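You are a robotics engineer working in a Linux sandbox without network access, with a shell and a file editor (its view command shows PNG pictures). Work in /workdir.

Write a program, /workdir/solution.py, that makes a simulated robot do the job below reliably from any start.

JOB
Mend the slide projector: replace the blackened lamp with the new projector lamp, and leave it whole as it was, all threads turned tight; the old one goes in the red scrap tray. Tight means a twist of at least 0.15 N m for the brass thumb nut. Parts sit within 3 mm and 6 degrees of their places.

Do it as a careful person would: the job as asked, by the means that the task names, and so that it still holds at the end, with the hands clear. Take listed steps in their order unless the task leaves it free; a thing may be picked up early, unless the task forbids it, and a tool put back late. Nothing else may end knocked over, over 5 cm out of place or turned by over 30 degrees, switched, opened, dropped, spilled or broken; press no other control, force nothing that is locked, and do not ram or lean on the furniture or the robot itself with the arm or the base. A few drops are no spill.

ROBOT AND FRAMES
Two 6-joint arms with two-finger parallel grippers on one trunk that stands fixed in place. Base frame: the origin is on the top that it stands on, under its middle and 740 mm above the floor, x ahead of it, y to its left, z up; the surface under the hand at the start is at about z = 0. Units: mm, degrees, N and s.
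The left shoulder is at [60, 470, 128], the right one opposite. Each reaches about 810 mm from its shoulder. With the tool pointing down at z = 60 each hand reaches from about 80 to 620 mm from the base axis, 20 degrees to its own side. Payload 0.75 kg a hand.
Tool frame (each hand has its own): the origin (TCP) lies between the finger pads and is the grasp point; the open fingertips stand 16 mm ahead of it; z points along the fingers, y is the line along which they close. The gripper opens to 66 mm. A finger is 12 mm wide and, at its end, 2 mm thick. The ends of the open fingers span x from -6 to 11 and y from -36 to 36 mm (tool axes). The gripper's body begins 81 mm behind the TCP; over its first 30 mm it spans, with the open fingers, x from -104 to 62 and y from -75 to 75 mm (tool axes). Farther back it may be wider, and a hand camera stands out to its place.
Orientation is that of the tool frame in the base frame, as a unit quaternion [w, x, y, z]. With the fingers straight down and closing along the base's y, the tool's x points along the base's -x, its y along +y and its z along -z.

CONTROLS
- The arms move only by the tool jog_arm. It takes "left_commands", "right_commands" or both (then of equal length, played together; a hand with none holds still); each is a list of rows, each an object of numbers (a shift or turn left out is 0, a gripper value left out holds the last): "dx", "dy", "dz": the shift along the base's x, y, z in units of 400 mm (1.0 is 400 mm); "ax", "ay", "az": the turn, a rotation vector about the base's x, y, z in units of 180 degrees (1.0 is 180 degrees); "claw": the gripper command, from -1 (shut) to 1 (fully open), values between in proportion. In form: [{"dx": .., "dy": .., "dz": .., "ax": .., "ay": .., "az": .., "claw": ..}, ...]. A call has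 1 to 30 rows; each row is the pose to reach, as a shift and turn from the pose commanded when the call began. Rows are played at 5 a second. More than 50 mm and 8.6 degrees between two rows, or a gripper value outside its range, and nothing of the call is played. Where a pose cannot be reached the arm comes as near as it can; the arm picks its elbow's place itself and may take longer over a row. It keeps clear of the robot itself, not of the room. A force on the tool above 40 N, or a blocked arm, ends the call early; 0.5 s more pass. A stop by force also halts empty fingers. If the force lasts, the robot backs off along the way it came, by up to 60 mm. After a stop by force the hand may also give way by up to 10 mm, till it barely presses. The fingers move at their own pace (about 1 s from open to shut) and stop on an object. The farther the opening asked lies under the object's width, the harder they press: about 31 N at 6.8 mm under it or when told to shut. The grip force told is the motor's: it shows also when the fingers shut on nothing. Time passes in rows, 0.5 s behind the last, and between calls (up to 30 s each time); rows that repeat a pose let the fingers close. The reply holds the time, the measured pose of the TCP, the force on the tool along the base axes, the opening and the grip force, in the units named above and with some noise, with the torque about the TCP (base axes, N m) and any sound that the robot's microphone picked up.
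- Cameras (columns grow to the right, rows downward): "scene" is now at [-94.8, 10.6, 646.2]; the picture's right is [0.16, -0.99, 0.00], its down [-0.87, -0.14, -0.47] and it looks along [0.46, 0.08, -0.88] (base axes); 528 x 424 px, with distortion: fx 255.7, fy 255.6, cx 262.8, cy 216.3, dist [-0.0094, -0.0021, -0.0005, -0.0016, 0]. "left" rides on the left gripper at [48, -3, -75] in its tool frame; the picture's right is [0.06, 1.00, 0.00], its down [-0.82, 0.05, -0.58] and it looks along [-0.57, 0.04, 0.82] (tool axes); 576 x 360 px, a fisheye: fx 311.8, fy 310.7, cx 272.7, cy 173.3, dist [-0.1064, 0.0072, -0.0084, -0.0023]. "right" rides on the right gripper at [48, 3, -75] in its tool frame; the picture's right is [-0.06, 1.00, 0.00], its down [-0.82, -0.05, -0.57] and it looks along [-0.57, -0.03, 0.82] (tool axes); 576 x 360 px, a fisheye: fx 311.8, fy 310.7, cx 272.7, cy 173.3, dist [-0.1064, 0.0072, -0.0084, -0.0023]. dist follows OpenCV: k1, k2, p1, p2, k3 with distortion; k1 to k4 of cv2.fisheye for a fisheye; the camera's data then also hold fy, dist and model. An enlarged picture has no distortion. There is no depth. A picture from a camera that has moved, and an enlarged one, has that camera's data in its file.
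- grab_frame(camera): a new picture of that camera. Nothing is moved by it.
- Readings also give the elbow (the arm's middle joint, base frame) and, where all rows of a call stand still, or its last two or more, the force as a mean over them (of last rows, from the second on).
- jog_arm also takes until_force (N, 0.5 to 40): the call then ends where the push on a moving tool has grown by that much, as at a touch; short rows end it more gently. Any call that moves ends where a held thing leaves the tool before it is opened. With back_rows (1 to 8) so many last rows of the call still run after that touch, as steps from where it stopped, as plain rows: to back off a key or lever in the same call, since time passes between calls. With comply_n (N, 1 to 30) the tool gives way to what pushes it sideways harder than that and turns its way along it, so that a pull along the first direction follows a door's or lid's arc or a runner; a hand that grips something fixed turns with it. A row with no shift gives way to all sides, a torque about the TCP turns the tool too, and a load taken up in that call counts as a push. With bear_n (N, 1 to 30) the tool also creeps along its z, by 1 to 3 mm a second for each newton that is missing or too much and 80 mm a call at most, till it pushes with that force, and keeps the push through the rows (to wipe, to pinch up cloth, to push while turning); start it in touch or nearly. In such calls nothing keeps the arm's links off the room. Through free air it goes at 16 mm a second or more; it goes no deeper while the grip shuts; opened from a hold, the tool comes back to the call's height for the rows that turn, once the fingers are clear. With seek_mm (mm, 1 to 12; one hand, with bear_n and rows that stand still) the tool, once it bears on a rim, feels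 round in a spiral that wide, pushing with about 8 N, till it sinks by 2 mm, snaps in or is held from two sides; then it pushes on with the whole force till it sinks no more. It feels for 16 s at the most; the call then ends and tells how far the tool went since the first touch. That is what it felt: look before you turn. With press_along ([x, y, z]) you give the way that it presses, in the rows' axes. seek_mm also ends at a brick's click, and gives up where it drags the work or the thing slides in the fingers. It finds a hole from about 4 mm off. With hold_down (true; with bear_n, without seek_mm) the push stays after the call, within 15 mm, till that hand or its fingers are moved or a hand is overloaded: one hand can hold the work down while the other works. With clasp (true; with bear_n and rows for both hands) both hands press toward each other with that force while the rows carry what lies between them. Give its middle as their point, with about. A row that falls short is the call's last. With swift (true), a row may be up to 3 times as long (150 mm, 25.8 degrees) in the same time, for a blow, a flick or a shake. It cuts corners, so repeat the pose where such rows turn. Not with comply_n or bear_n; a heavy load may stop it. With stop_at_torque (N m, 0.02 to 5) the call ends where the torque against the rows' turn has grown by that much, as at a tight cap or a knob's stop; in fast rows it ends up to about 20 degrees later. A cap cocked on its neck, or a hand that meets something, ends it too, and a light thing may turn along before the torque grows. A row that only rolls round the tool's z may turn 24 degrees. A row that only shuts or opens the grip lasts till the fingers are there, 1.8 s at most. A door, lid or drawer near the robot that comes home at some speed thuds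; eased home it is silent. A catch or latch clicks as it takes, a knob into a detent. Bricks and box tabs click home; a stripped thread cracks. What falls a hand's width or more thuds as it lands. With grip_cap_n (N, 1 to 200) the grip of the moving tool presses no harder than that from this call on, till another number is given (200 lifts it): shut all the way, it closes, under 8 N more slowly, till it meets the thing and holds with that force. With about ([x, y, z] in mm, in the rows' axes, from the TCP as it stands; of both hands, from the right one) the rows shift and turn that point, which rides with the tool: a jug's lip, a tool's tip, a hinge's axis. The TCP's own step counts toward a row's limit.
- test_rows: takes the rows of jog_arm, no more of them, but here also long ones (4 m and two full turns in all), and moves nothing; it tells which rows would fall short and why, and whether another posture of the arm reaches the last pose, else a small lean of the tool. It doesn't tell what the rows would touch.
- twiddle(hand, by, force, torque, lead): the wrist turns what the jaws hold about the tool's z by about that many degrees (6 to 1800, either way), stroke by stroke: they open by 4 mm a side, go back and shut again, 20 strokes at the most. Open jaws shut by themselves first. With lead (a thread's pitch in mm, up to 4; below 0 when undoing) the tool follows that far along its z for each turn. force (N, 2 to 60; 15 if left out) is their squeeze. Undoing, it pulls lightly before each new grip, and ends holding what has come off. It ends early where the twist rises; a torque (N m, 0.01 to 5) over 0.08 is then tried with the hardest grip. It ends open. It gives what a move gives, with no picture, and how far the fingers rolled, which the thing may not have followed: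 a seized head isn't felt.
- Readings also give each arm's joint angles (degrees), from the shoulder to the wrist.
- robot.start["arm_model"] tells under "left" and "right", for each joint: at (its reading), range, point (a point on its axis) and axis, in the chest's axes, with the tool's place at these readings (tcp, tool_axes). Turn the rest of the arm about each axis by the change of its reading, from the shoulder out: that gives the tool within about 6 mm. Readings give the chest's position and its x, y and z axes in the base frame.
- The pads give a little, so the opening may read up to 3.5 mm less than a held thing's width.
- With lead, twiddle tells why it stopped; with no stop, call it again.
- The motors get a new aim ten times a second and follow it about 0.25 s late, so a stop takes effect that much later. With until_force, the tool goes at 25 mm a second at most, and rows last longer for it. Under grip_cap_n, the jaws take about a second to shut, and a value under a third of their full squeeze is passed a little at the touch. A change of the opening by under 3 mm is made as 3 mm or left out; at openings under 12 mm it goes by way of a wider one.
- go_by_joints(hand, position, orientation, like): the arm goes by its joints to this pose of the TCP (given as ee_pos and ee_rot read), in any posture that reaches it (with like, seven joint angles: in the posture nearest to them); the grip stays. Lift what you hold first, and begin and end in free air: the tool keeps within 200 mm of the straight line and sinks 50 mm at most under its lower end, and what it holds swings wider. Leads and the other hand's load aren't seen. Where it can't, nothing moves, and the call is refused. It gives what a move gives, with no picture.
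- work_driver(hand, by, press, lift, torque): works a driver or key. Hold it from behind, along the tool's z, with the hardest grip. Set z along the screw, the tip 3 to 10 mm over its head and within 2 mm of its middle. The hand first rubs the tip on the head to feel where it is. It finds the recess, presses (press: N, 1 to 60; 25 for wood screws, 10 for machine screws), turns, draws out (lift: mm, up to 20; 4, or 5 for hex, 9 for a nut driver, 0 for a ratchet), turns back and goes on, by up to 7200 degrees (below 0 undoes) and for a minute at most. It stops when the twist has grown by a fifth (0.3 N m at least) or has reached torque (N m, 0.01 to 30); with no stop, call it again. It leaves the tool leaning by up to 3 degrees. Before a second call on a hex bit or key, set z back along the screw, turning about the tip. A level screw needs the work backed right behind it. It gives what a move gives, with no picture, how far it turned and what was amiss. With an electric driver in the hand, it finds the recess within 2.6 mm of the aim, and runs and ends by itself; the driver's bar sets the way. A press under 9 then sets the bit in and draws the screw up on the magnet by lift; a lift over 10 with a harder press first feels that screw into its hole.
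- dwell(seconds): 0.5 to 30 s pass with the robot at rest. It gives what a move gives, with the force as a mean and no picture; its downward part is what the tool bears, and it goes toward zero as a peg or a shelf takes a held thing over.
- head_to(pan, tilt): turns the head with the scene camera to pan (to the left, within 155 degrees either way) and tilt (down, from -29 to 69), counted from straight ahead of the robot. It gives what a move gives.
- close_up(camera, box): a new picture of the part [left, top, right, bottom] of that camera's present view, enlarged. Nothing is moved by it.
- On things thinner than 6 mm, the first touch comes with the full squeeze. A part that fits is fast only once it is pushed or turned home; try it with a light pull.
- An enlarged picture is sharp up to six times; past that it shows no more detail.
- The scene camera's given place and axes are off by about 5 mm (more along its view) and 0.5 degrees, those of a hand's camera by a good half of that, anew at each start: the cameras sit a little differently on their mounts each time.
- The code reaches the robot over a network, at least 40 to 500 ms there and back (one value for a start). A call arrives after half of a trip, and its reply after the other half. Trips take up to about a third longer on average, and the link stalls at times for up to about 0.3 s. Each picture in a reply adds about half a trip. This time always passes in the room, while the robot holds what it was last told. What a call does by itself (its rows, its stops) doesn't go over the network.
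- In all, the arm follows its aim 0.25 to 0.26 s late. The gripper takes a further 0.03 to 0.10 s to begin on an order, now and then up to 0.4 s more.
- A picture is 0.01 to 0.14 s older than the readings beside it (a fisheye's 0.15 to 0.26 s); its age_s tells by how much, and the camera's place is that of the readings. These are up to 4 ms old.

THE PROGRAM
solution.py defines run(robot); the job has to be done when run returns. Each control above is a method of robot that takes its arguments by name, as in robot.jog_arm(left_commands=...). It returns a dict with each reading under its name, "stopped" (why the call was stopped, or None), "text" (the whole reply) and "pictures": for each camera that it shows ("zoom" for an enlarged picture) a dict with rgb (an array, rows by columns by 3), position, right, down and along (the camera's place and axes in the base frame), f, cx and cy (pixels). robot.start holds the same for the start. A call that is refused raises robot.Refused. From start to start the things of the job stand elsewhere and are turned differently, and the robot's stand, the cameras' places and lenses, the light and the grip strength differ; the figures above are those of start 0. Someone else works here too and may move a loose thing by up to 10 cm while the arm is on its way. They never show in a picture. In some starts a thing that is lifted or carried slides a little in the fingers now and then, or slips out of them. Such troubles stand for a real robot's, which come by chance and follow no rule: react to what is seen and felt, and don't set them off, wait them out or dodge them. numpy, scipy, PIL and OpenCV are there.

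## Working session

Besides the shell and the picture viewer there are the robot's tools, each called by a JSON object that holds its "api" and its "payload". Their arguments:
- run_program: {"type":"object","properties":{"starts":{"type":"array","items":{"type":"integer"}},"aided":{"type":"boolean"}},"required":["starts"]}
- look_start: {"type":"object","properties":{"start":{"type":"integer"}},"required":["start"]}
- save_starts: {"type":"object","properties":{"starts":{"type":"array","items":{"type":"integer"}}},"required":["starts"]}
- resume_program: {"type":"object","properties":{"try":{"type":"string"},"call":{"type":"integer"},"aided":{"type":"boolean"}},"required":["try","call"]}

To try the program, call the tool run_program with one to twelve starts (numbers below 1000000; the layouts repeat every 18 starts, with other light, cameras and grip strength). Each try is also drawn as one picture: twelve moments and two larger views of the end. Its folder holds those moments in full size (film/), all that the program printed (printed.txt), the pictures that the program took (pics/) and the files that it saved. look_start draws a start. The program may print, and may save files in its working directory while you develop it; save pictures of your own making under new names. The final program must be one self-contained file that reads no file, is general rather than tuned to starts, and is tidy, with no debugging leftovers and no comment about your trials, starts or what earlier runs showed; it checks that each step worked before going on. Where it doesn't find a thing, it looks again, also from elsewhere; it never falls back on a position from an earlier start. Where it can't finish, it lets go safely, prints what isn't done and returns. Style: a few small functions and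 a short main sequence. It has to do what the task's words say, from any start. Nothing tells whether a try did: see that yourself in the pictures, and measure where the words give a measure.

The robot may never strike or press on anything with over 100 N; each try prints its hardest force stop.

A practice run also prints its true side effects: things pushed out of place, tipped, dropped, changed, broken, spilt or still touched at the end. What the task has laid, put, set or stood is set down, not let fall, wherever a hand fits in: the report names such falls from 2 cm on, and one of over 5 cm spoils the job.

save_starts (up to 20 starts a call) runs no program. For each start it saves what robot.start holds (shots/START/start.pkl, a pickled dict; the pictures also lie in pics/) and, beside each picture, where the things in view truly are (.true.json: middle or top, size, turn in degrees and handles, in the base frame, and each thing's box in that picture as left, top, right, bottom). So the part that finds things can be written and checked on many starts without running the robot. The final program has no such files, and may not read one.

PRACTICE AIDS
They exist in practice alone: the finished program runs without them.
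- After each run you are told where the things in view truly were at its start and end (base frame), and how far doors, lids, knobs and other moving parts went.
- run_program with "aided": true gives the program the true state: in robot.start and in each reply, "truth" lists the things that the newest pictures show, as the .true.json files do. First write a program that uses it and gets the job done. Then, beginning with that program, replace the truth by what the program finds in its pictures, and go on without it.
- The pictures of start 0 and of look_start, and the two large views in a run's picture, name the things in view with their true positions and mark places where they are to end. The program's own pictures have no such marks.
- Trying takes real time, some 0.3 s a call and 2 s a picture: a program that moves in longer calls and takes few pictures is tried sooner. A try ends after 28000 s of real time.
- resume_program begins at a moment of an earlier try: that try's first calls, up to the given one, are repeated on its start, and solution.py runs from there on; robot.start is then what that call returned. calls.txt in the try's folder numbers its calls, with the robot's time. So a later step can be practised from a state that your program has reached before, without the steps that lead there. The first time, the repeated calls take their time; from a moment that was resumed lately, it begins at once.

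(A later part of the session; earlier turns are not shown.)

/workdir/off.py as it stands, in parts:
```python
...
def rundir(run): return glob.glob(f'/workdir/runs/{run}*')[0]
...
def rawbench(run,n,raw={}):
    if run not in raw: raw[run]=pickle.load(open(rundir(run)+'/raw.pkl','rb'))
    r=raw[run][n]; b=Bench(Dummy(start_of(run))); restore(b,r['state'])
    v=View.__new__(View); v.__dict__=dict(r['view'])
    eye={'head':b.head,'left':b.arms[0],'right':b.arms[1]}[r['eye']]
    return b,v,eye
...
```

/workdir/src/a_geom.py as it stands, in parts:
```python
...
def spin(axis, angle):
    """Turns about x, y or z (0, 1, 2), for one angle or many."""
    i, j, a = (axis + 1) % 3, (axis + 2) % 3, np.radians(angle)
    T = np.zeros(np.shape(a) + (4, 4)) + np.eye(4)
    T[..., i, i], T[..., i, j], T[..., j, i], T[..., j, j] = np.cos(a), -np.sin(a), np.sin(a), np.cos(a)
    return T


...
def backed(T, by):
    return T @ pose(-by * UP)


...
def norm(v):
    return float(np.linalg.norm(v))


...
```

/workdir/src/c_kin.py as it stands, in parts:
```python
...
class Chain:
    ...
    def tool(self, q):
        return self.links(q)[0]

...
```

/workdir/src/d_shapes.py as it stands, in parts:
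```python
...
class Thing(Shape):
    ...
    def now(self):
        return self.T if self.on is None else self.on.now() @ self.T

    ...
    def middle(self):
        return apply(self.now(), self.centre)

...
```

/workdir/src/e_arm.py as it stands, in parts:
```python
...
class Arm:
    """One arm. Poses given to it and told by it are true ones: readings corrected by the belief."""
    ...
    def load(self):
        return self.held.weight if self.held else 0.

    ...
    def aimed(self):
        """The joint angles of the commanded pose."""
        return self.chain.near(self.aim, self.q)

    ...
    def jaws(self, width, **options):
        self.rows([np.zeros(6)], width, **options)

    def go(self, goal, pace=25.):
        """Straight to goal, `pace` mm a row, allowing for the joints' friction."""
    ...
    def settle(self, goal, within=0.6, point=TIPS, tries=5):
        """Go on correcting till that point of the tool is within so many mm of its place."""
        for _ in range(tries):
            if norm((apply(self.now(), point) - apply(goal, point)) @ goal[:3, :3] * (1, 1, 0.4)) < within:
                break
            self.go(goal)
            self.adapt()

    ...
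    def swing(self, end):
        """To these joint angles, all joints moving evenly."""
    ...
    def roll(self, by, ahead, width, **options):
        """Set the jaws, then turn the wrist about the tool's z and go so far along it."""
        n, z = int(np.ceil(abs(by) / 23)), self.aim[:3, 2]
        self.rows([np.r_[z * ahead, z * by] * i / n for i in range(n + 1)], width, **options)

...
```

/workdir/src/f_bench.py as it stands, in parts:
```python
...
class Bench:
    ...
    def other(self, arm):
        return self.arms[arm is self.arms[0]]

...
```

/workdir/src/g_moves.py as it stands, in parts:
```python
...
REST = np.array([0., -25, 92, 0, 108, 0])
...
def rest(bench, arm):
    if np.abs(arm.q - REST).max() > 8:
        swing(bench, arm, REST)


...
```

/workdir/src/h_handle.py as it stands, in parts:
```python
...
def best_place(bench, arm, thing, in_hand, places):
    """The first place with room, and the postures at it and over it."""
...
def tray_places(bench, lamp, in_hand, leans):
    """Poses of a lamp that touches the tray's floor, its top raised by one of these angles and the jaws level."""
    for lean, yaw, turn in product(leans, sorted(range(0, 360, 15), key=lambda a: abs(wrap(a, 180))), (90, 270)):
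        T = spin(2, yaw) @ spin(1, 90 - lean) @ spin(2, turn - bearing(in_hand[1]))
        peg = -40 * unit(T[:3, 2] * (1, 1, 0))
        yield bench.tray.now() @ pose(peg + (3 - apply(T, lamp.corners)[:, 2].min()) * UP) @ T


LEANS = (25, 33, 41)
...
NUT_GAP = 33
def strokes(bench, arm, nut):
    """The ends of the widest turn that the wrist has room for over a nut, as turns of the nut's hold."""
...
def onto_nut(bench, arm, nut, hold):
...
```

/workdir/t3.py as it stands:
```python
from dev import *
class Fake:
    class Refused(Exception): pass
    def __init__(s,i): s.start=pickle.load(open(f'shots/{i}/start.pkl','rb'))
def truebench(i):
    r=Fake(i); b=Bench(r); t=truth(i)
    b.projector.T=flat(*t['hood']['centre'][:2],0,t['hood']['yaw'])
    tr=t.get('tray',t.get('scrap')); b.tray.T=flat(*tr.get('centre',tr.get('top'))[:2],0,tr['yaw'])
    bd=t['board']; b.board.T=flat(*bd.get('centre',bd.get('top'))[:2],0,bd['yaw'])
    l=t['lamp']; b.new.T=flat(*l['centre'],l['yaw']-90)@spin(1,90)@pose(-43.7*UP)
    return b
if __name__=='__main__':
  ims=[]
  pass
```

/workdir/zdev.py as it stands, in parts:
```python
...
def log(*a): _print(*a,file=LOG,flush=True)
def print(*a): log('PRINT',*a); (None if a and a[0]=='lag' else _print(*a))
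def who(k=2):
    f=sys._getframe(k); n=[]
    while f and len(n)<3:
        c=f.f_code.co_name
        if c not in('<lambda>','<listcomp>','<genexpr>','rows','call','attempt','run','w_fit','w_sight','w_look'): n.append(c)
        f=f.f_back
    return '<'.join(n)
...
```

```bash
cd /workdir && cat zdev.py mk.py lg.sh fake.py; ls runs | tail -8; nproc
```

```text
# ================= development wrapper (not part of the final program)
import pickle, builtins, base64, zlib, sys, time, traceback, os
np.set_printoptions(precision=2,suppress=True,linewidth=250)
LOG=open('log.txt','w'); D=dict(t=0,b=None,n=0,truth=None,fits=[],cpu=0)
_print=builtins.print
def log(*a): _print(*a,file=LOG,flush=True)
def print(*a): log('PRINT',*a); (None if a and a[0]=='lag' else _print(*a))
def who(k=2):
    f=sys._getframe(k); n=[]
    while f and len(n)<3:
        c=f.f_code.co_name
        if c not in('<lambda>','<listcomp>','<genexpr>','rows','call','attempt','run','w_fit','w_sight','w_look'): n.append(c)
        f=f.f_back
    return '<'.join(n)
class Proxy:
    def __init__(s,r,start): s.r=r; s.start=start; s.Refused=r.Refused
    def __getattr__(s,name):
        def f(**kw):
            try: r=getattr(s.r,name)(**kw)
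            except s.Refused as e: log('REFUSED',name,e,who()); raise
            D['t']=r.get('time_s',D['t']); D['r']=r; D['n']+=1
            if r.get('truth'): D['truth']=r['truth']
            return r
        return f
_call=Arm.call
def call(a,name,**kw):
    q0=a.q; out=_call(a,name,**kw); D.setdefault('q',[]).append((a.side,who(),q0,a.q,a.aimed(),a.lag(a.q,a.load(),a.slid),a.slid,a.load())); r=D['r']; h=a.side; b=D['b']; T=a.now()
    if b.projector.T is not None and norm((T[:3,3]-b.projector.T[:3,3])[:2])<75: T=inv(b.projector.T)@T; tag='P'
    else: tag='B'
    extra=[l for l in r['text'].split('\n') if l and not l.startswith(('left_','right_','chest','head','time_s','left joints','right joints','truth'))]
    log(f"{r['time_s']:.1f} {h[0]} {who()} {tag}{T[:3,3].round(1)} ln{np.degrees(T[:2,2]).round(1)} j6 {a.q[5]:.0f} lag{gap(a.read,a.aim)[[0,1,2,5]].round(1) if name=='jog_arm' else ''} F{r[h+'_force']} Mz{r[h+'_ft_torque'][2]} w{a.width}/{r[h+'_finger_force']}",out or '',extra or '')
    return out
Arm.call=call
def overlay(view,things,used):
    im=view.rgb.copy(); rows=outline(view,things,used,6)
    if len(rows):
        cols=[(255,0,255),(255,255,0),(0,255,255),(255,60,60),(80,255,80),(255,255,255)]
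        for r,p in zip(rows,view.pixels(placed(rows,[T for _,T in things]))): cv2.circle(im,(int(p[0]*16),int(p[1]*16)),12,cols[int(r[0])%6],-1,cv2.LINE_AA,4)
    return im
def keep(view,things,used,text):
    k=len(D['fits']); D['fits'].append(0)
    if OPT.get('pics',1):
        im=overlay(view,things,used); cv2.putText(im,f'{k} '+text,(4,16),0,.55,(255,255,0),2); D.setdefault('ims',[]).append(cv2.imencode('.jpg',im[...,::-1],[1,85])[1].tobytes())
    return k
def tr(t):
    key={'projector':'slide','hood':'hood','heat baffle':'baffle','chimney':'chimney','new lamp':'new','old lamp':'blackened','scrap tray':'tray','lamp board':'board','thumb nut':'nut'}[t.name]
    c=[np.array(x['centre'])-t.middle() for x in D['truth'] or [] if key in x['name'] and 'centre' in x]
    return ('err',min(c,key=norm).round(1)) if c else ''
_fit=Bench.fit
def w_fit(b,view,eye,loose,*a,**k):
    t0=time.process_time(); out=_fit(b,view,eye,loose,*a,**k); fit,share,poses=out; names=[t.name for t in loose]
    n=keep(view,fit.scenes(fit.x)[0],range(len(loose)),f'{names[0]} {share:.2f}')
    if OPT.get('raw'): D.setdefault('raw',{})[n]=dict(view={k:v for k,v in view.__dict__.items() if k not in('tones','hues','pose')},eye=eye.side,state=state(b,False))
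    x=fit.x.reshape(-1,6)
    log(f"  FIT{n} {eye.side[0]} {who()} {share:.2f} n{len(fit.off)} {time.process_time()-t0:.1f}s",'cam '+str(x[0].round(1)) if norm(x[0])>.02 else '',*[f"| {t.name} {fit.share(i,2):.2f} {x[i+1].round(1)}" for i,t in enumerate(loose) if norm(x[i+1])>.02])
    return out
Bench.fit=w_fit
_look=Bench.look
def w_look(b,eye,t,*a,**k):
    s=_look(b,eye,t,*a,**k); log('   ->',t.name,t.middle().round(1),'axis',t.now()[:3,2].round(2),'yaw',round(bearing(t.now()[:,0])),*(('inhand',apply(inv(t.T),TIPS).round(1),inv(t.T)[:3,2].round(3)) if isinstance(t.on,Arm) else ()),*tr(t)); return s
Bench.look=w_look
_sf=Bench.sight_fingers
def w_sf(b,arm):
    F=[]; oi=Fit.__init__
    def init(f,*a,**k): oi(f,*a,**k); F.append(f)
    Fit.__init__=init
    try: _sf(b,arm)
    finally: Fit.__init__=oi
    f=max(F,key=lambda f:f.share(px=2)); n=''; log(f'  FIT{n} fingers',[round(g.share(px=2),2) for g in F],f.x,np.sqrt(np.diag(f.cov)))
Bench.sight_fingers=w_sf
_cal=calibrate
def calibrate(b,arm): _cal(b,arm); x=b.belief[arm.side]; log('CAL',arm.side,x[:6],x[24:30],x[30:],b.projector.T[:2,3],bearing(b.projector.T[:,0]),*tr(b.hood))
_mis=misfit
def misfit(b,arm,p): r=_mis(b,arm,p); log('MISFIT',p.name,np.round(r,1),gap(p.seat,p.T)); return r
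SH=[FINGERS[-1],FINGERS[1],HAND,FOREARM,UPPER_ARM]
def bare(v): return {k:(x if k!='rgb' else None) for k,x in v.__dict__.items() if k not in('tones','hues','pose')}
def state(b,full=True):
    ids=b.things+b.arms; ix=lambda o:None if o is None else ids.index(o)
    st=dict(x=b.belief.x.copy(),things=[(ix(t.on),t.T) for t in b.things],main=ix(getattr(b,'main',None)),
      arms=[dict({n:getattr(a,n) for n in('mount','aim','span','q','read','width')},held=ix(a.held),lagm=(a.lag.gains.copy(),a.lag.cov.copy())) for a in b.arms])
    if full:
        s=b.robot.start; start={k:v for k,v in s.items() if k not in('pictures','truth')}; start['pictures']={k:dict(p,rgb=np.zeros(p['rgb'].shape[:2]+(0,),np.uint8)) for k,p in s['pictures'].items()}
        st.update(start=start,cov=b.belief.cov.copy(),holds=[[tuple(h) for h in t.holds] for t in (b.hood,b.baffle)],maps=(None if b.bare is None else np.float16(b.bare),None if b.bare is None else np.float16(b.to_wall)),reserved=[(SH.index(s),T) for s,T in b.reserved],head=bare(b.head.lens),
          extra={k:v for k,v in b.__dict__.items() if isinstance(v,(int,float,bool))})
    return st
def restore(b,st):
    ids=b.things+b.arms; ob=lambda i:None if i is None else ids[i]
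    b.belief.x=st['x']; b.main=ob(st['main'])
    for t,(o,T) in zip(b.things,st['things']): t.on,t.T=ob(o),T
    for a,d in zip(b.arms,st['arms']): a.__dict__.update(d); a.held=ob(d['held']); a.lag.gains,a.lag.cov=d.get('lagm',(a.lag.gains,a.lag.cov))
    if 'cov' in st:
        b.belief.cov=st['cov']; b.bare,b.to_wall=(np.float64(m) for m in st['maps']); b.reserved=[(SH[i],T) for i,T in st['reserved']]; b.head.lens.__dict__.update(st['head']); b.__dict__.update(st['extra'])
        for t,h in zip((b.hood,b.baffle),st['holds']): t.holds=[Hold(*x) for x in h]
def flush():
    pickle.dump(D.get('ims',[]),open('ims.pkl','wb'))
    pickle.dump(D.get('q',[]),open('q.pkl','wb'))
    if 'raw' in D: pickle.dump(D['raw'],open('raw.pkl','wb'))
_steps=steps_of; _Bench=Bench; _attempt=attempt; _run=run
def attempt(b,step,things,**k):
    i=D['i']=D['i']+1; log(f'===== STEP {i}',step.__name__,[t.name for t in things],'t',D['t'],'cpu',round(time.process_time()))
    try: _attempt(b,step,things,**dict(k,**({'tries':OPT['tries']} if 'tries' in OPT else {})))
    except BaseException: log(traceback.format_exc()); raise
    finally: flush()
    b.robot.dwell(seconds=.5) if OPT.get('mark',0) else None
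    D.setdefault('states',{})[i]=(D['n'],state(b)); pickle.dump(D['states'],open('states.pkl','wb')); log('CHECKPOINT',i,'calls',D['n'])
def run(robot):
    global Bench,steps_of
    st=pickle.loads(zlib.decompress(base64.b64decode(OPT['state']))) if 'state' in OPT else None
    if not st: pickle.dump({k:v for k,v in robot.start.items() if k!='truth'},open('start.pkl','wb'))
    first=OPT.get('first',0); D['i']=first-1; D['n']=OPT.get('calls',0)
    def make(r):
        b=D['b']=_Bench(r)
        if st: restore(b,st)
        return b
    Bench=make; steps_of=lambda b:_steps(b)[first:OPT.get('last',99)+1]
    try: _run(Proxy(robot,st['start'] if st else robot.start))
    finally: flush(); log('END t',D['t'],'cpu',round(time.process_time()))
"""mk.py [key=value ...] [from=RUN:STEP] [x=extra.py] -> solution.py with the development wrapper;  mk.py final"""
import sys,glob,pickle,base64,zlib
src=''.join(open(f).read() for f in sorted(glob.glob('/workdir/src/[a-y]_*.py')))
if sys.argv[1:]==['final']: open('/workdir/solution.py','w').write(src); sys.exit()
opt={}; extra=''
for a in sys.argv[1:]:
    k,v=a.split('=')
    if k=='from':
        run,step=v.split(':'); n,st=pickle.load(open(glob.glob(f'/workdir/runs/{run}*/states.pkl')[0],'rb'))[int(step)]
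        opt.update(state=base64.b64encode(zlib.compress(pickle.dumps(st))).decode(),first=int(step)+1,calls=n); print('resume',glob.glob(f'/workdir/runs/{run}*')[0],'call',n)
    elif k=='x': extra=open(v).read()
    else: opt[k]=int(v)
open('/workdir/solution.py','w').write(src+extra+'\nOPT=%r\n'%opt+open('/workdir/zdev.py').read())
#!/bin/bash
# lg.sh RUN pattern [width]
for d in /workdir/runs/$1*; do echo "## $d"; grep -v '^  File\|^    [a-z~^]\|^      ' $d/log.txt | grep -- "$2" | cut -c1-${3:-200}; done
"""Kinematic dry run of the planner on the saved layouts."""
from t3 import *
import dev,traceback
class Kin(Fake):
    def __init__(s,i):
        super().__init__(i); s.n=0; s.b=None
        s.ch={k:Chain(s.start,k) for k in('left','right')}
        s.q={k:np.array(s.start[k+'_joint angles'])[s.ch[k].real]*s.ch[k].sense for k in s.ch}
        s.aim={k:s.ch[k].tool(s.q[k]) for k in s.ch}; s.w={k:66. for k in s.ch}; s.swings=0
    def reply(s):
        r={'stopped':None,'text':''}; s.n+=1
        for k,c in s.ch.items():
            T=c.tool(s.q[k]); x,y,z,w=Rotation.from_matrix(T[:3,:3]).as_quat()
            r.update({k+'_ee_pos':T[:3,3],k+'_ee_rot':[w,x,y,z],k+'_force':[0,0,0],k+'_ft_torque':[0,0,0],k+'_gripper_width':s.w[k],k+'_joint angles':np.insert(s.q[k]*c.sense,2,0)})
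        return r
    def jog_arm(s,**kw):
        k='left' if 'left_commands' in kw else 'right'; rows=kw[k+'_commands']; A=s.aim[k]; prev=np.zeros(6)
        assert 1<=len(rows)<=30
        for r in rows:
            v=np.array([r['dx']*400,r['dy']*400,r['dz']*400,r['ax']*180,r['ay']*180,r['az']*180])
            assert norm((v-prev)[:3])<50; prev=v
            s.aim[k]=moved(A,v); s.q[k]=s.ch[k].near(s.aim[k],s.q[k]);  s.q[k]=s.ch[k].near(s.aim[k],s.q[k])
            if 'claw' in r: s.w[k]=max((r['claw']+1)*33,s.want if r['claw']==-1 else 0)
        return s.reply()
    def go_by_joints(s,hand,position,orientation,like):
        s.q[hand]=np.array(like)[s.ch[hand].real]*s.ch[hand].sense; s.aim[hand]=s.ch[hand].tool(s.q[hand]); s.swings+=1; return s.reply()
G=dev.__dict__
og=Arm.grasp
def grasp(a,t,w): a.robot.want=w; return og(a,t,w)
Arm.grasp=grasp
Arm.adapt=lambda a:None
of=Arm.feel
Arm.feel=lambda a,goal,way,give,beyond=0,step=0:(a.go(goal),0)[1]
Bench.look=lambda *a,**k:1.
Bench.sight=lambda *a,**k:None
Bench.sight_fingers=lambda *a,**k:None
Bench.spot=lambda *a,**k:True
Head.wide=lambda h:h.lens
def tighten_(bench,arm,nut,hold,sweep):
    nut.T=nut.seat; arm.jaws(33); arm.go(backed(arm.now(),40))
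G['tighten']=tighten_
oc=choose; LOG=[]
def choose_(options,rate,what):
    n=[0]; best=[-99]
    def r(o):
        n[0]+=1; x=rate(o)
        if x: best[0]=max(best[0],x[0])
        return x
    try: return oc(options,r,what)
    finally:
        if -99<best[0]<0 and n[0]>8: LOG.append(f'{what[:24]}:{n[0]}/{best[0]:.0f}')
G['choose']=choose_
def dry(i,draw=False):
    r=Kin(i); r.want=23.4; tb=truebench(i); b=Bench(r)
    for a in b.arms: a.lag.gains[:]=0
    for t,u in zip(b.things,tb.things): t.T=u.T
    t0=time.time(); LOG.clear(); im=None
    try:
        for what,f,args in steps_of(b):
            r.want=23.4; f(b,*args)
            if f is throw_out or (f is take_off and args[0] is b.chimney): im=plan_picture(b)
        res='ok'
    except Trouble as e: print(''.join(traceback.format_tb(e.__traceback__)[-3:])); res=f'FAIL {what}: {e}'; im=plan_picture(b)
    print(i,b.main.side,res,'calls',r.n,'swings',r.swings,'t',round(time.time()-t0),[l for l in LOG],flush=True)
    return im
def plan_picture(b):
    im=cv2.resize(np.dstack([b.to_wall==0,b.bare>0,b.bare*0]).astype(np.uint8)*100,None,fx=3,fy=3,interpolation=0)
    def dr(s,T,c):
        for lo,hi in s.boxes:
            p=(apply(T,list(product(*zip(lo,hi))))[:,:2]-CORNER)/CELL*3+1
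            cv2.polylines(im,[cv2.convexHull(p[:,::-1].round().astype(np.int32))],True,c,1)
    for s,T in b.reserved: dr(s,T,(90,90,90))
    for s,T in b.stand: dr(s,T,(0,0,255))
    for t in b.known(): dr(t,t.now(),(255,255,0) if t.on is None and t.seat is not None else (255,255,255))
    return im[::-1,::-1][30:-50,40:-40]
if __name__=='__main__':
    ims=[dry(int(i)) for i in sys.argv[2:]]
    sheet(ims,sys.argv[1],5)
020_start0
021_start0
022_start0
023_start0
024_start1
024_start2
024_start8
024_start9
2
```

```bash
cd /workdir && ./lg.sh 024 'REFUSED\|PRINT' 400
```

```text
## /workdir/runs/024_start1
REFUSED go_by_joints it found no way there; nothing moved swing<swing<put
PRINT Trouble: it found no way there; nothing moved
PRINT Done.
## /workdir/runs/024_start2
REFUSED go_by_joints it found no way there; nothing moved swing<swing<put
PRINT Trouble: it found no way there; nothing moved
REFUSED go_by_joints it found no way there; nothing moved swing<swing<put
PRINT Trouble: it found no way there; nothing moved
PRINT Not done: scrap the old lamp, fit the new lamp, fit the chimney, fit the heat baffle, fit the hood, fit the thumb nut, fit the thumb nut, draw back
## /workdir/runs/024_start8
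REFUSED go_by_joints it found no way there; nothing moved swing<swing<hand_over
PRINT Trouble: it found no way there; nothing moved
REFUSED go_by_joints it found no way there; nothing moved swing<swing<rest
PRINT Trouble: it found no way there; nothing moved
PRINT Not done: fit the new lamp, fit the chimney, fit the heat baffle, fit the hood, fit the thumb nut, fit the thumb nut, draw back
## /workdir/runs/024_start9
PRINT Trouble: the fingers met something at the new lamp
PRINT Trouble: the new lamp does not sit right
PRINT Not done: fit the new lamp, fit the chimney, fit the heat baffle, fit the hood, fit the thumb nut, fit the thumb nut, draw back
```

```bash
cd /workdir && cat off.py dev.py t3.py; tail -5 runs/024_start2/calls.txt | cut -c1-600; tail -5 runs/024_start8/calls.txt | cut -c1-600
```

```text
"""offline helpers: rebuild a bench from a run"""
from dev import *
OPT={}
import builtins,base64,zlib,traceback
_src=open('/workdir/zdev.py').read()
exec(_src[_src.index('SH=[FINGERS'):_src.index('def flush')])
class Dummy:
    Refused=KeyError
    def __init__(s,start): s.start=start
def rundir(run): return glob.glob(f'/workdir/runs/{run}*')[0]
def start_of(run):
    n=int(rundir(run).split('start')[1]); p=f'/workdir/shots/{n}/start.pkl'
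    if os.path.exists(p): return pickle.load(open(p,'rb'))
    st=pickle.load(open(rundir(run)+'/start.pkl','rb')); return st
def rawbench(run,n,raw={}):
    if run not in raw: raw[run]=pickle.load(open(rundir(run)+'/raw.pkl','rb'))
    r=raw[run][n]; b=Bench(Dummy(start_of(run))); restore(b,r['state'])
    v=View.__new__(View); v.__dict__=dict(r['view'])
    eye={'head':b.head,'left':b.arms[0],'right':b.arms[1]}[r['eye']]
    return b,v,eye
def scatter(pts,title='',ylim=None,W=420,H=300):
    """pts: (x,y,rgb,size)"""
    im=np.full((H,W,3),255,np.uint8); xs=np.array([p[0] for p in pts]); ys=np.array([p[1] for p in pts])
    x0,x1=xs.min()-1e-3,xs.max()+1e-3; y0,y1=ylim or (ys.min()-1e-3,ys.max()+1e-3)
    P=lambda x,y:(int(35+(x-x0)/(x1-x0)*(W-45)),int(H-18-(y-y0)/(y1-y0)*(H-30)))
    for y in np.linspace(y0,y1,9): cv2.line(im,P(x0,y),P(x1,y),(220,220,220)); cv2.putText(im,f'{y:.2f}',(0,P(x0,y)[1]+3),0,.33,(0,0,0))
    for x in np.linspace(x0,x1,5): cv2.putText(im,f'{x:.0f}',(P(x,y0)[0]-12,H-4),0,.35,(0,0,0))
    for x,y,c,s in pts: cv2.circle(im,P(x,y),s,c,-1 if s<4 else 1,cv2.LINE_AA)
    cv2.putText(im,title,(40,12),0,.45,(0,0,0)); return im
import json,pickle,glob,os,sys,time
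from PIL import Image
for _f in sorted(glob.glob('/workdir/src/[a-y]_*.py')): exec(compile(open(_f).read(),_f,'exec'))
np.set_printoptions(precision=2,suppress=True,linewidth=200)
def loadpic(path):
    path=path.replace('.png','')
    d=json.load(open(path+'.json')); d['rgb']=np.array(Image.open(path+'.png').convert('RGB'))
    return View(d)
def crop(im,box,scale,grid=20):
    if isinstance(im,str): im=np.array(Image.open(im).convert('RGB'))
    l,t,r,b=box
    c=cv2.resize(im[t:b,l:r],None,fx=scale,fy=scale,interpolation=cv2.INTER_CUBIC)
    if grid:
      for x in range((l//grid+1)*grid,r,grid):
        X=int((x-l+.5)*scale); cv2.line(c,(X,0),(X,8),(255,255,0),1); cv2.putText(c,str(x),(X-10,20),0,.35,(255,255,0))
      for y in range((t//grid+1)*grid,b,grid):
        Y=int((y-t+.5)*scale); cv2.line(c,(0,Y),(8,Y),(255,255,0),1); cv2.putText(c,str(y),(10,Y+4),0,.35,(255,255,0))
    return c
def overlay(view,things,scale=1.5,step=4,gain=1.0,used=None):
    im=cv2.resize(np.clip(view.rgb*gain,0,255).astype(np.uint8),None,fx=scale,fy=scale,interpolation=cv2.INTER_CUBIC)
    rows=outline(view,things,used if used is not None else range(len(things)),step)
    if len(rows):
      uv=view.pixels(placed(rows,[T for _,T in things]))
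      cols=[(255,0,255),(255,255,0),(0,255,255),(255,60,60),(80,255,80),(255,255,255)]
      for r,p in zip(rows,uv):
        p=(p+.5)*scale-.5
        cv2.circle(im,(int(p[0]*16),int(p[1]*16)),10,cols[int(r[0])%6],-1,cv2.LINE_AA,4)
    return im
def sheet(ims,out='pics/a.png',cols=3):
    w=max(i.shape[1] for i in ims);h=max(i.shape[0] for i in ims)
    cols=min(cols,len(ims))
    W=np.zeros((h*((len(ims)+cols-1)//cols),w*cols,3),np.uint8)
    for k,i in enumerate(ims): W[h*(k//cols):h*(k//cols)+i.shape[0],w*(k%cols):w*(k%cols)+i.shape[1]]=i
    Image.fromarray(W).save(out)
def hit(view,Tc,uv,axis,val):
    """point where pixel's ray meets plane; Tc = camera pose in object frame"""
    r=view.rays(np.array(uv,float))@Tc[:3,:3].T
    t=(val-Tc[axis,3])/r[...,axis]
    return Tc[:3,3]+r*t[...,None]
def loadrun(run,tags=None):
    D=pickle.load(open(f'/workdir/runs/{run}/data.pkl','rb')); out=[]
    for d in D:
        if tags and not d['tag'].startswith(tags): continue
        v=View.__new__(View); v.__dict__=d['view']; v.__dict__.pop('tones',None); out.append(dict(d,view=v))
    return out
def truth(i):
    t={}
    for x in json.load(open(glob.glob(f'/workdir/shots/{i}/pics/*scene.true.json')[0]))['things']:
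        n=x['name']; k='tray' if 'tray' in n else 'board' if 'board' in n else 'lamp' if n.startswith('new') else 'hood' if 'hood' in n else 'leaflet' if 'leaflet' in n else n
        t[k]=x
    return t
def yaw_of(T): return bearing(T[:,0])
from dev import *
class Fake:
    class Refused(Exception): pass
    def __init__(s,i): s.start=pickle.load(open(f'shots/{i}/start.pkl','rb'))
def truebench(i):
    r=Fake(i); b=Bench(r); t=truth(i)
    b.projector.T=flat(*t['hood']['centre'][:2],0,t['hood']['yaw'])
    tr=t.get('tray',t.get('scrap')); b.tray.T=flat(*tr.get('centre',tr.get('top'))[:2],0,tr['yaw'])
    bd=t['board']; b.board.T=flat(*bd.get('centre',bd.get('top'))[:2],0,bd['yaw'])
    l=t['lamp']; b.new.T=flat(*l['centre'],l['yaw']-90)@spin(1,90)@pose(-43.7*UP)
    return b
if __name__=='__main__':
  ims=[]
  pass
252 402.4 s close_up
253 405.1 s go_by_joints
254 405.4 s close_up
255 407.1 s go_by_joints
256 407.4 s close_up
293 387.6 s jog_arm
294 389.4 s jog_arm
295 390.2 s jog_arm
296 391.6 s jog_arm
297 391.7 s close_up
```

```bash
cd /workdir && cat > t9.py <<'E'
from off import *
import sys
def last_bench(run):
    raw=pickle.load(open(rundir(run)+'/raw.pkl','rb')); n=max(raw); b,v,eye=rawbench(run,n)
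    st=pickle.load(open(rundir(run)+'/states.pkl','rb')); s=st[max(st)][1]
    b.bare,b.to_wall=(np.float64(m) for m in s['maps'])
    return b
class Stop(Exception): pass
def show(arm,end):
    qs=np.linspace(arm.q,end,21); T=arm.chain.tool(qs); p=T[:,:3,3]; a,c=p[0],p[-1]
    t=np.clip((p-a)@(c-a)/max((c-a)@(c-a),1e-6),0,1); dev=np.linalg.norm(p-(a+t[:,None]*(c-a)),axis=1)
    print(arm.side,'from',arm.q.round(0),a.round(0),'to',end.round(0),c.round(0),'dev',dev.max().round(0),'sink',(min(a[2],c[2])-p[:,2].min()).round(0))
    arm.q=end
Arm.swing=show
b=last_bench('024_start2'); arm=b.main; lamp=b.old
place,qs=best_place(b,arm,lamp,lamp.T,tray_places(b,lamp,lamp.T,LEANS)); swing(b,arm,qs[-1])
b=last_bench('024_start8'); arm=b.arms[0]; print(arm.q, b.arms[1].q); q0=arm.q
swing(b,arm,REST)
print(arm.chain.range)
# all successful swings: dev and sink
import glob
rows=[]
for f in glob.glob('runs/02*/q.pkl'):
    for side,who,q0,q1,*_ in pickle.load(open(f,'rb')):
        if who.startswith('swing'):
            ch=b.arms[side=='right'].chain; p=ch.tool(np.linspace(q0,q1,21))[:,:3,3]; a,c=p[0],p[-1]
            t=np.clip((p-a)@(c-a)/max((c-a)@(c-a),1e-6),0,1); dev=np.linalg.norm(p-(a+t[:,None]*(c-a)),axis=1)
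            rows.append((dev.max(),min(a[2],c[2])-p[:,2].min()))
rows=np.array(rows); print(len(rows),np.sort(rows[:,0])[-8:],np.sort(rows[:,1])[-8:])
E
python3 t9.py
```

```text
left from [ 19. -33. 137.  -1.  77. -79.] [227. 416. 138.] to [ 75.   4. 121. -35. 114. 156.] [206. 327. 175.] dev 10.0 sink 2.0
left from [ 75.   4. 121. -35. 114. 156.] [206. 327. 175.] to [ 75.  14. 125. -35. 100. 156.] [216. 320.  98.] dev 2.0 sink 0.0
[  44.99    2.65  126.36 -162.12  -31.     -1.4 ] [ -1.2  -25.11  91.9    0.1  107.94  -0.82]
left from [  45.    3.  126. -162.  -31.   -1.] [305. 181.  52.] to [  0. -25.  92.   0. 108.   0.] [281. 470. 343.] dev 258.0 sink 0.0
[[-175.  175.]
 [-104.   70.]
 [   2.  178.]
 [-175.  175.]
 [-105.  126.]
 [-175.  175.]]
213 [108.2  112.58 113.66 129.36 132.82 137.38 155.09 258.37] [0.   0.07 0.38 0.75 1.62 1.72 5.21 5.62]
```

```bash
cd /workdir && cat > x4.py <<'E'

def unscrew(bench, arm, nut):
    (hold, _), sweep = strokes(bench, arm, nut)
    onto_nut(bench, arm, nut, hold)
    arm.settle(nut.now() @ hold.T, 1., (0, 0, 0), 3)
    arm.roll(-160,0,NUT_GAP)
    arm.settle(nut.now() @ hold.T @ spin(2,-160), 1., (0, 0, 0), 3)
    z=arm.aim[:3,2]
    def note():
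        r=D['r']; tq=r[arm.side+'_ft_torque']; heard=r.get('heard')
        arm.robot.grab_frame(camera=arm.side)
        c=min([x for x in D['truth'] if 'nut' in x['name']],key=lambda x:norm(np.array(x['centre'])-nut.middle()))
        log('  NUT j6',arm.q[5].round(1),'lag',(arm.q[5]-arm.aimed()[5]).round(2),tq,heard,{k:v for k,v in c.items() if k not in('name','box','size')})
    note()
    arm.jaws(0,grip_cap_n=200); arm.jaws(0); note()
    for by,n in ((-5,12),(5,24),(-5,8)):
        log('  NUT --',by)
        for i in range(n):
            arm.rows([np.r_[0,0,0,z*by]]*4); note()
        arm.jaws(NUT_GAP); note(); arm.jaws(0); arm.jaws(0); note()
    arm.jaws(NUT_GAP); arm.go(backed(arm.now(), 35), 12)
    rest(bench,arm)
    arm=bench.other(arm)
    for q2,q3 in ((-25,80),):
      for q5 in (104,110,116,122,-100):
        out=[]
        for q6 in (-170,-150,-120,-90,0,90,120,150,170):
            try: arm.swing(np.array([0,q2 if q5>0 else 0,q3 if q5>0 else 120,0,q5,q6])); out.append((q6,int(arm.q[4])))
            except bench.robot.Refused as e: out.append((q6,'X'))
        log('  SELF',q5,out)
    rest(bench,arm)
E
python3 mk.py last=1 tries=1 pics=0 x=x4.py
```

```text
(no output)
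```

{"api": "run_program", "payload": {"starts": [0], "aided": true}}

```text
start 0: the program ran to its end; ended at 256 s after 202 calls; force stops 0; side effects: none; picture: runs/025_start0/film.png
truly, at the start (base frame, mm): slide projector middle [149.0, 99.0, 87.0], turned -87.0 degrees; lamp hood middle [146.0, 164.0, 107.0], turned -87.0 degrees; new projector lamp middle [234.0, -230.0, 24.0], turned -48.0 degrees; brass thumb nut middle [108.0, 163.0, 178.0], turned -87.0 degrees; brass thumb nut middle [184.0, 166.0, 178.0], turned -87.0 degrees; scrap top [260.0, 330.0, 4.0], turned -104.0 degrees; projector leaflet middle [563.0, 394.0, 133.0], turned -96.0 degrees; red scrap tray middle [260.0, 330.0, 15.0], turned -104.0 degrees; spare lamp parts board middle [268.0, -240.0, 11.0], turned -69.0 degrees
truly, at the end (base frame, mm): slide projector middle [149.0, 98.0, 87.0], turned -87.0 degrees; lamp hood middle [146.0, 164.0, 107.0], turned -87.0 degrees; new projector lamp middle [234.0, -230.0, 24.0], turned -48.0 degrees; brass thumb nut middle [108.0, 162.0, 178.0], turned -94.0 degrees; brass thumb nut middle [184.0, 166.0, 178.0], turned -87.0 degrees; scrap top [260.0, 330.0, 4.0], turned -104.0 degrees; red scrap tray middle [260.0, 330.0, 15.0], turned -104.0 degrees; projector leaflet middle [563.0, 394.0, 133.0], turned -96.0 degrees; spare lamp parts board middle [268.0, -240.0, 11.0], turned -69.0 degrees
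Done.
```

```bash
cd /workdir && ./lg.sh 025 'NUT\|SELF' 190 | sed "s/'centre'//; s/None//"; grep REFUSED runs/025_start0/log.txt | sort | uniq -c
```

```text
## /workdir/runs/025_start0
  NUT j6 -0.1 lag 0.25 [0.07, -0.05, 0.04]  {: [108.0, 163.0, 178.0], 'yaw': -87.0, 'tilt': 0, 'foot_top_z': [162.0, 194.0]}
  NUT j6 -0.1 lag 0.22 [-0.09, -0.06, 0.05]  {: [108.0, 163.0, 178.0], 'yaw': -87.0, 'tilt': 0, 'foot_top_z': [162.0, 194.0]}
  NUT -- -5
  NUT j6 4.4 lag -0.22 [-0.03, -0.09, -0.1]  {: [108.0, 163.0, 178.0], 'yaw': -83.0, 'tilt': 0, 'foot_top_z': [162.0, 194.0]}
  NUT j6 9.3 lag -0.38 [-0.04, -0.09, -0.07]  {: [108.0, 163.0, 178.0], 'yaw': -78.0, 'tilt': 0, 'foot_top_z': [162.0, 194.0]}
  NUT j6 14.4 lag -0.27 [-0.09, 0.06, -0.11]  {: [108.0, 163.0, 178.0], 'yaw': -73.0, 'tilt': 0, 'foot_top_z': [162.0, 194.0]}
  NUT j6 19.2 lag -0.41 [0.04, -0.05, -0.08]  {: [108.0, 163.0, 178.0], 'yaw': -68.0, 'tilt': 0, 'foot_top_z': [162.0, 194.0]}
  NUT j6 24.3 lag -0.34 [0.14, -0.02, -0.05]  {: [108.0, 163.0, 178.0], 'yaw': -63.0, 'tilt': 0, 'foot_top_z': [162.0, 194.0]}
  NUT j6 29.5 lag -0.11 [0.04, -0.04, -0.06]  {: [108.0, 163.0, 178.0], 'yaw': -58.0, 'tilt': 0, 'foot_top_z': [162.0, 194.0]}
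  NUT j6 34.5 lag -0.16 [0.04, -0.04, -0.1]  {: [108.0, 163.0, 178.0], 'yaw': -53.0, 'tilt': 0, 'foot_top_z': [162.0, 194.0]}
  NUT j6 39.4 lag -0.23 [-0.05, -0.04, -0.13]  {: [108.0, 163.0, 178.0], 'yaw': -48.0, 'tilt': 0, 'foot_top_z': [162.0, 194.0]}
  NUT j6 44.4 lag -0.21 [0.14, -0.02, -0.07]  {: [108.0, 163.0, 178.0], 'yaw': -43.0, 'tilt': 0, 'foot_top_z': [162.0, 194.0]}
  NUT j6 49.2 lag -0.43 [0.03, -0.01, -0.05]  {: [108.0, 163.0, 178.0], 'yaw': -39.0, 'tilt': 0, 'foot_top_z': [162.0, 194.0]}
  NUT j6 54.4 lag -0.23 [0.08, -0.03, -0.05]  {: [108.0, 163.0, 178.0], 'yaw': -34.0, 'tilt': 0, 'foot_top_z': [162.0, 194.0]}
  NUT j6 59.5 lag -0.18 [0.05, -0.05, -0.05]  {: [108.0, 163.0, 178.0], 'yaw': -29.0, 'tilt': 0, 'foot_top_z': [162.0, 194.0]}
  NUT j6 59.6 lag -0.08 [0.06, 0.05, 0.06]  {: [108.0, 163.0, 178.0], 'yaw': -29.0, 'tilt': 0, 'foot_top_z': [162.0, 194.0]}
  NUT j6 59.6 lag -0.0 [-0.08, -0.04, -0.11]  {: [108.0, 163.0, 178.0], 'yaw': -31.0, 'tilt': 0, 'foot_top_z': [162.0, 194.0]}
  NUT -- 5
  NUT j6 55.1 lag 0.41 [0.13, -0.02, 0.05]  {: [108.0, 163.0, 178.0], 'yaw': -36.0, 'tilt': 0, 'foot_top_z': [162.0, 194.0]}
  NUT j6 50.3 lag 0.63 [0.08, -0.04, 0.08]  {: [108.0, 163.0, 178.0], 'yaw': -40.0, 'tilt': 0, 'foot_top_z': [162.0, 194.0]}
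  NUT j6 45.3 lag 0.62 [0.1, 0.02, 0.08]  {: [108.0, 163.0, 178.0], 'yaw': -45.0, 'tilt': 0, 'foot_top_z': [162.0, 194.0]}
  NUT j6 40.1 lag 0.42 [0.07, -0.03, 0.09]  {: [108.0, 162.0, 178.0], 'yaw': -51.0, 'tilt': 0, 'foot_top_z': [162.0, 194.0]}
  NUT j6 34.8 lag 0.11 [0.0, -0.05, 0.1]  {: [108.0, 162.0, 178.0], 'yaw': -56.0, 'tilt': 0, 'foot_top_z': [162.0, 194.0]}
  NUT j6 29.9 lag 0.22 [0.16, -0.15, 0.09]  {: [108.0, 162.0, 178.0], 'yaw': -61.0, 'tilt': 0, 'foot_top_z': [162.0, 194.0]}
  NUT j6 24.9 lag 0.21 [0.06, -0.22, 0.1]  {: [108.0, 163.0, 178.0], 'yaw': -66.0, 'tilt': 0, 'foot_top_z': [162.0, 194.0]}
  NUT j6 20.0 lag 0.31 [0.16, -0.22, 0.04]  {: [108.0, 163.0, 178.0], 'yaw': -71.0, 'tilt': 0, 'foot_top_z': [162.0, 194.0]}
  NUT j6 14.8 lag 0.16 [0.04, -0.21, 0.06]  {: [108.0, 162.0, 178.0], 'yaw': -76.0, 'tilt': 0, 'foot_top_z': [162.0, 194.0]}
  NUT j6 9.9 lag 0.2 [0.12, -0.27, 0.1]  {: [108.0, 162.0, 178.0], 'yaw': -81.0, 'tilt': 0, 'foot_top_z': [162.0, 194.0]}
  NUT j6 4.7 lag 0.07 [-0.03, -0.19, 0.09]  {: [108.0, 162.0, 178.0], 'yaw': -86.0, 'tilt': 0, 'foot_top_z': [162.0, 194.0]}
  NUT j6 -0.0 lag 0.34 [0.11, -0.18, 0.13]  {: [108.0, 162.0, 178.0], 'yaw': -91.0, 'tilt': 0, 'foot_top_z': [162.0, 194.0]}
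  NUT j6 -4.9 lag 0.4 [0.06, 0.25, 0.18]  {: [108.0, 162.0, 178.0], 'yaw': -96.0, 'tilt': 0, 'foot_top_z': [162.0, 194.0]}
  NUT j6 -9.3 lag 1.03 [-0.06, 0.17, 0.2]  {: [108.0, 162.0, 178.0], 'yaw': -100.0, 'tilt': 0, 'foot_top_z': [162.0, 194.0]}
  NUT j6 -14.2 lag 1.12 [-0.03, 0.24, 0.18]  {: [108.0, 162.0, 178.0], 'yaw': -105.0, 'tilt': 0, 'foot_top_z': [162.0, 194.0]}
  NUT j6 -19.2 lag 1.17 [0.0, 0.25, 0.27]  {: [108.0, 162.0, 178.0], 'yaw': -110.0, 'tilt': 0, 'foot_top_z': [162.0, 194.0]}
  NUT j6 -24.1 lag 1.27 [0.04, 0.22, 0.37]  {: [108.0, 162.0, 178.0], 'yaw': -115.0, 'tilt': 0, 'foot_top_z': [162.0, 194.0]}
  NUT j6 -29.1 lag 1.28 [-0.12, 0.01, 0.38]  {: [108.0, 162.0, 178.0], 'yaw': -118.0, 'tilt': 0, 'foot_top_z': [162.0, 194.0]}
  NUT j6 -34.1 lag 1.22 [-0.01, -0.06, 0.34]  {: [108.0, 162.0, 178.0], 'yaw': -119.0, 'tilt': 0, 'foot_top_z': [162.0, 194.0]}
  NUT j6 -39.3 lag 1.02 [0.17, 0.06, 0.3]  {: [108.0, 162.0, 178.0], 'yaw': -119.0, 'tilt': 0, 'foot_top_z': [162.0, 194.0]}
  NUT j6 -44.8 lag 0.55 [0.12, -0.05, 0.26]  {: [108.0, 162.0, 178.0], 'yaw': -120.0, 'tilt': 0, 'foot_top_z': [162.0, 194.0]}
  NUT j6 -49.3 lag 1.1 [0.11, 0.05, 0.36]  {: [108.0, 162.0, 178.0], 'yaw': -120.0, 'tilt': 0, 'foot_top_z': [162.0, 194.0]}
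  NUT j6 -54.0 lag 1.32 [-0.11, -0.04, 0.44]  {: [108.0, 162.0, 178.0], 'yaw': -121.0, 'tilt': 0, 'foot_top_z': [162.0, 194.0]}
  NUT j6 -59.5 lag 0.8 [0.0, -0.04, 0.34]  {: [108.0, 162.0, 178.0], 'yaw': -121.0, 'tilt': 0, 'foot_top_z': [162.0, 194.0]}
  NUT j6 -60.2 lag 0.15 [0.07, -0.04, 0.03]  {: [108.0, 162.0, 178.0], 'yaw': -121.0, 'tilt': 0, 'foot_top_z': [162.0, 194.0]}
  NUT j6 -60.2 lag 0.14 [0.07, 0.01, 0.08]  {: [108.0, 162.0, 178.0], 'yaw': -121.0, 'tilt': 0, 'foot_top_z': [162.0, 194.0]}
  NUT -- -5
  NUT j6 -56.0 lag -0.62 [0.06, 0.02, -0.19]  {: [108.0, 162.0, 178.0], 'yaw': -121.0, 'tilt': 0, 'foot_top_z': [162.0, 194.0]}
  NUT j6 -50.9 lag -0.51 [0.09, 0.0, -0.25]  {: [108.0, 162.0, 178.0], 'yaw': -121.0, 'tilt': 0, 'foot_top_z': [162.0, 194.0]}
  NUT j6 -46.1 lag -0.72 [0.16, 0.15, -0.36]  {: [108.0, 162.0, 178.0], 'yaw': -120.0, 'tilt': 0, 'foot_top_z': [162.0, 194.0]}
  NUT j6 -41.0 lag -0.66 [0.21, 0.12, -0.27]  {: [108.0, 162.0, 178.0], 'yaw': -115.0, 'tilt': 0, 'foot_top_z': [162.0, 194.0]}
  NUT j6 -35.7 lag -0.37 [0.16, 0.15, -0.21]  {: [108.0, 162.0, 178.0], 'yaw': -109.0, 'tilt': 0, 'foot_top_z': [162.0, 194.0]}
  NUT j6 -30.8 lag -0.43 [0.08, 0.1, -0.17]  {: [108.0, 162.0, 178.0], 'yaw': -105.0, 'tilt': 0, 'foot_top_z': [162.0, 194.0]}
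  NUT j6 -25.7 lag -0.36 [0.18, 0.08, -0.13]  {: [108.0, 162.0, 178.0], 'yaw': -99.0, 'tilt': 0, 'foot_top_z': [162.0, 194.0]}
  NUT j6 -20.8 lag -0.44 [0.2, 0.04, -0.09]  {: [108.0, 162.0, 178.0], 'yaw': -94.0, 'tilt': 0, 'foot_top_z': [162.0, 194.0]}
  NUT j6 -20.8 lag -0.41 [0.07, 0.05, 0.01]  {: [108.0, 162.0, 178.0], 'yaw': -94.0, 'tilt': 0, 'foot_top_z': [162.0, 194.0]}
  NUT j6 -20.5 lag -0.16 [-0.06, -0.01, -0.04]  {: [108.0, 162.0, 178.0], 'yaw': -94.0, 'tilt': 0, 'foot_top_z': [162.0, 194.0]}
  SELF 104 [(-170, 103), (-150, 103), (-120, 103), (-90, 104), (0, 104), (90, 104), (120, 103), (150, 103), (170, 104)]
  SELF 110 [(-170, 110), (-150, 109), (-120, 109), (-90, 110), (0, 110), (90, 109), (120, 109), (150, 109), (170, 109)]
  SELF 116 [(-170, 116), (-150, 116), (-120, 115), (-90, 115), (0, 116), (90, 116), (120, 115), (150, 115), (170, 116)]
  SELF 122 [(-170, 121), (-150, 121), (-120, 121), (-90, 121), (0, 122), (90, 122), (120, 122), (150, 122), (170, 122)]
  SELF -100 [(-170, 'X'), (-150, 'X'), (-120, 'X'), (-90, 'X'), (0, 'X'), (90, 'X'), (120, 'X'), (150, 'X'), (170, 'X')]
      9 REFUSED go_by_joints it found no way there; nothing moved swing<unscrew<take_off
```

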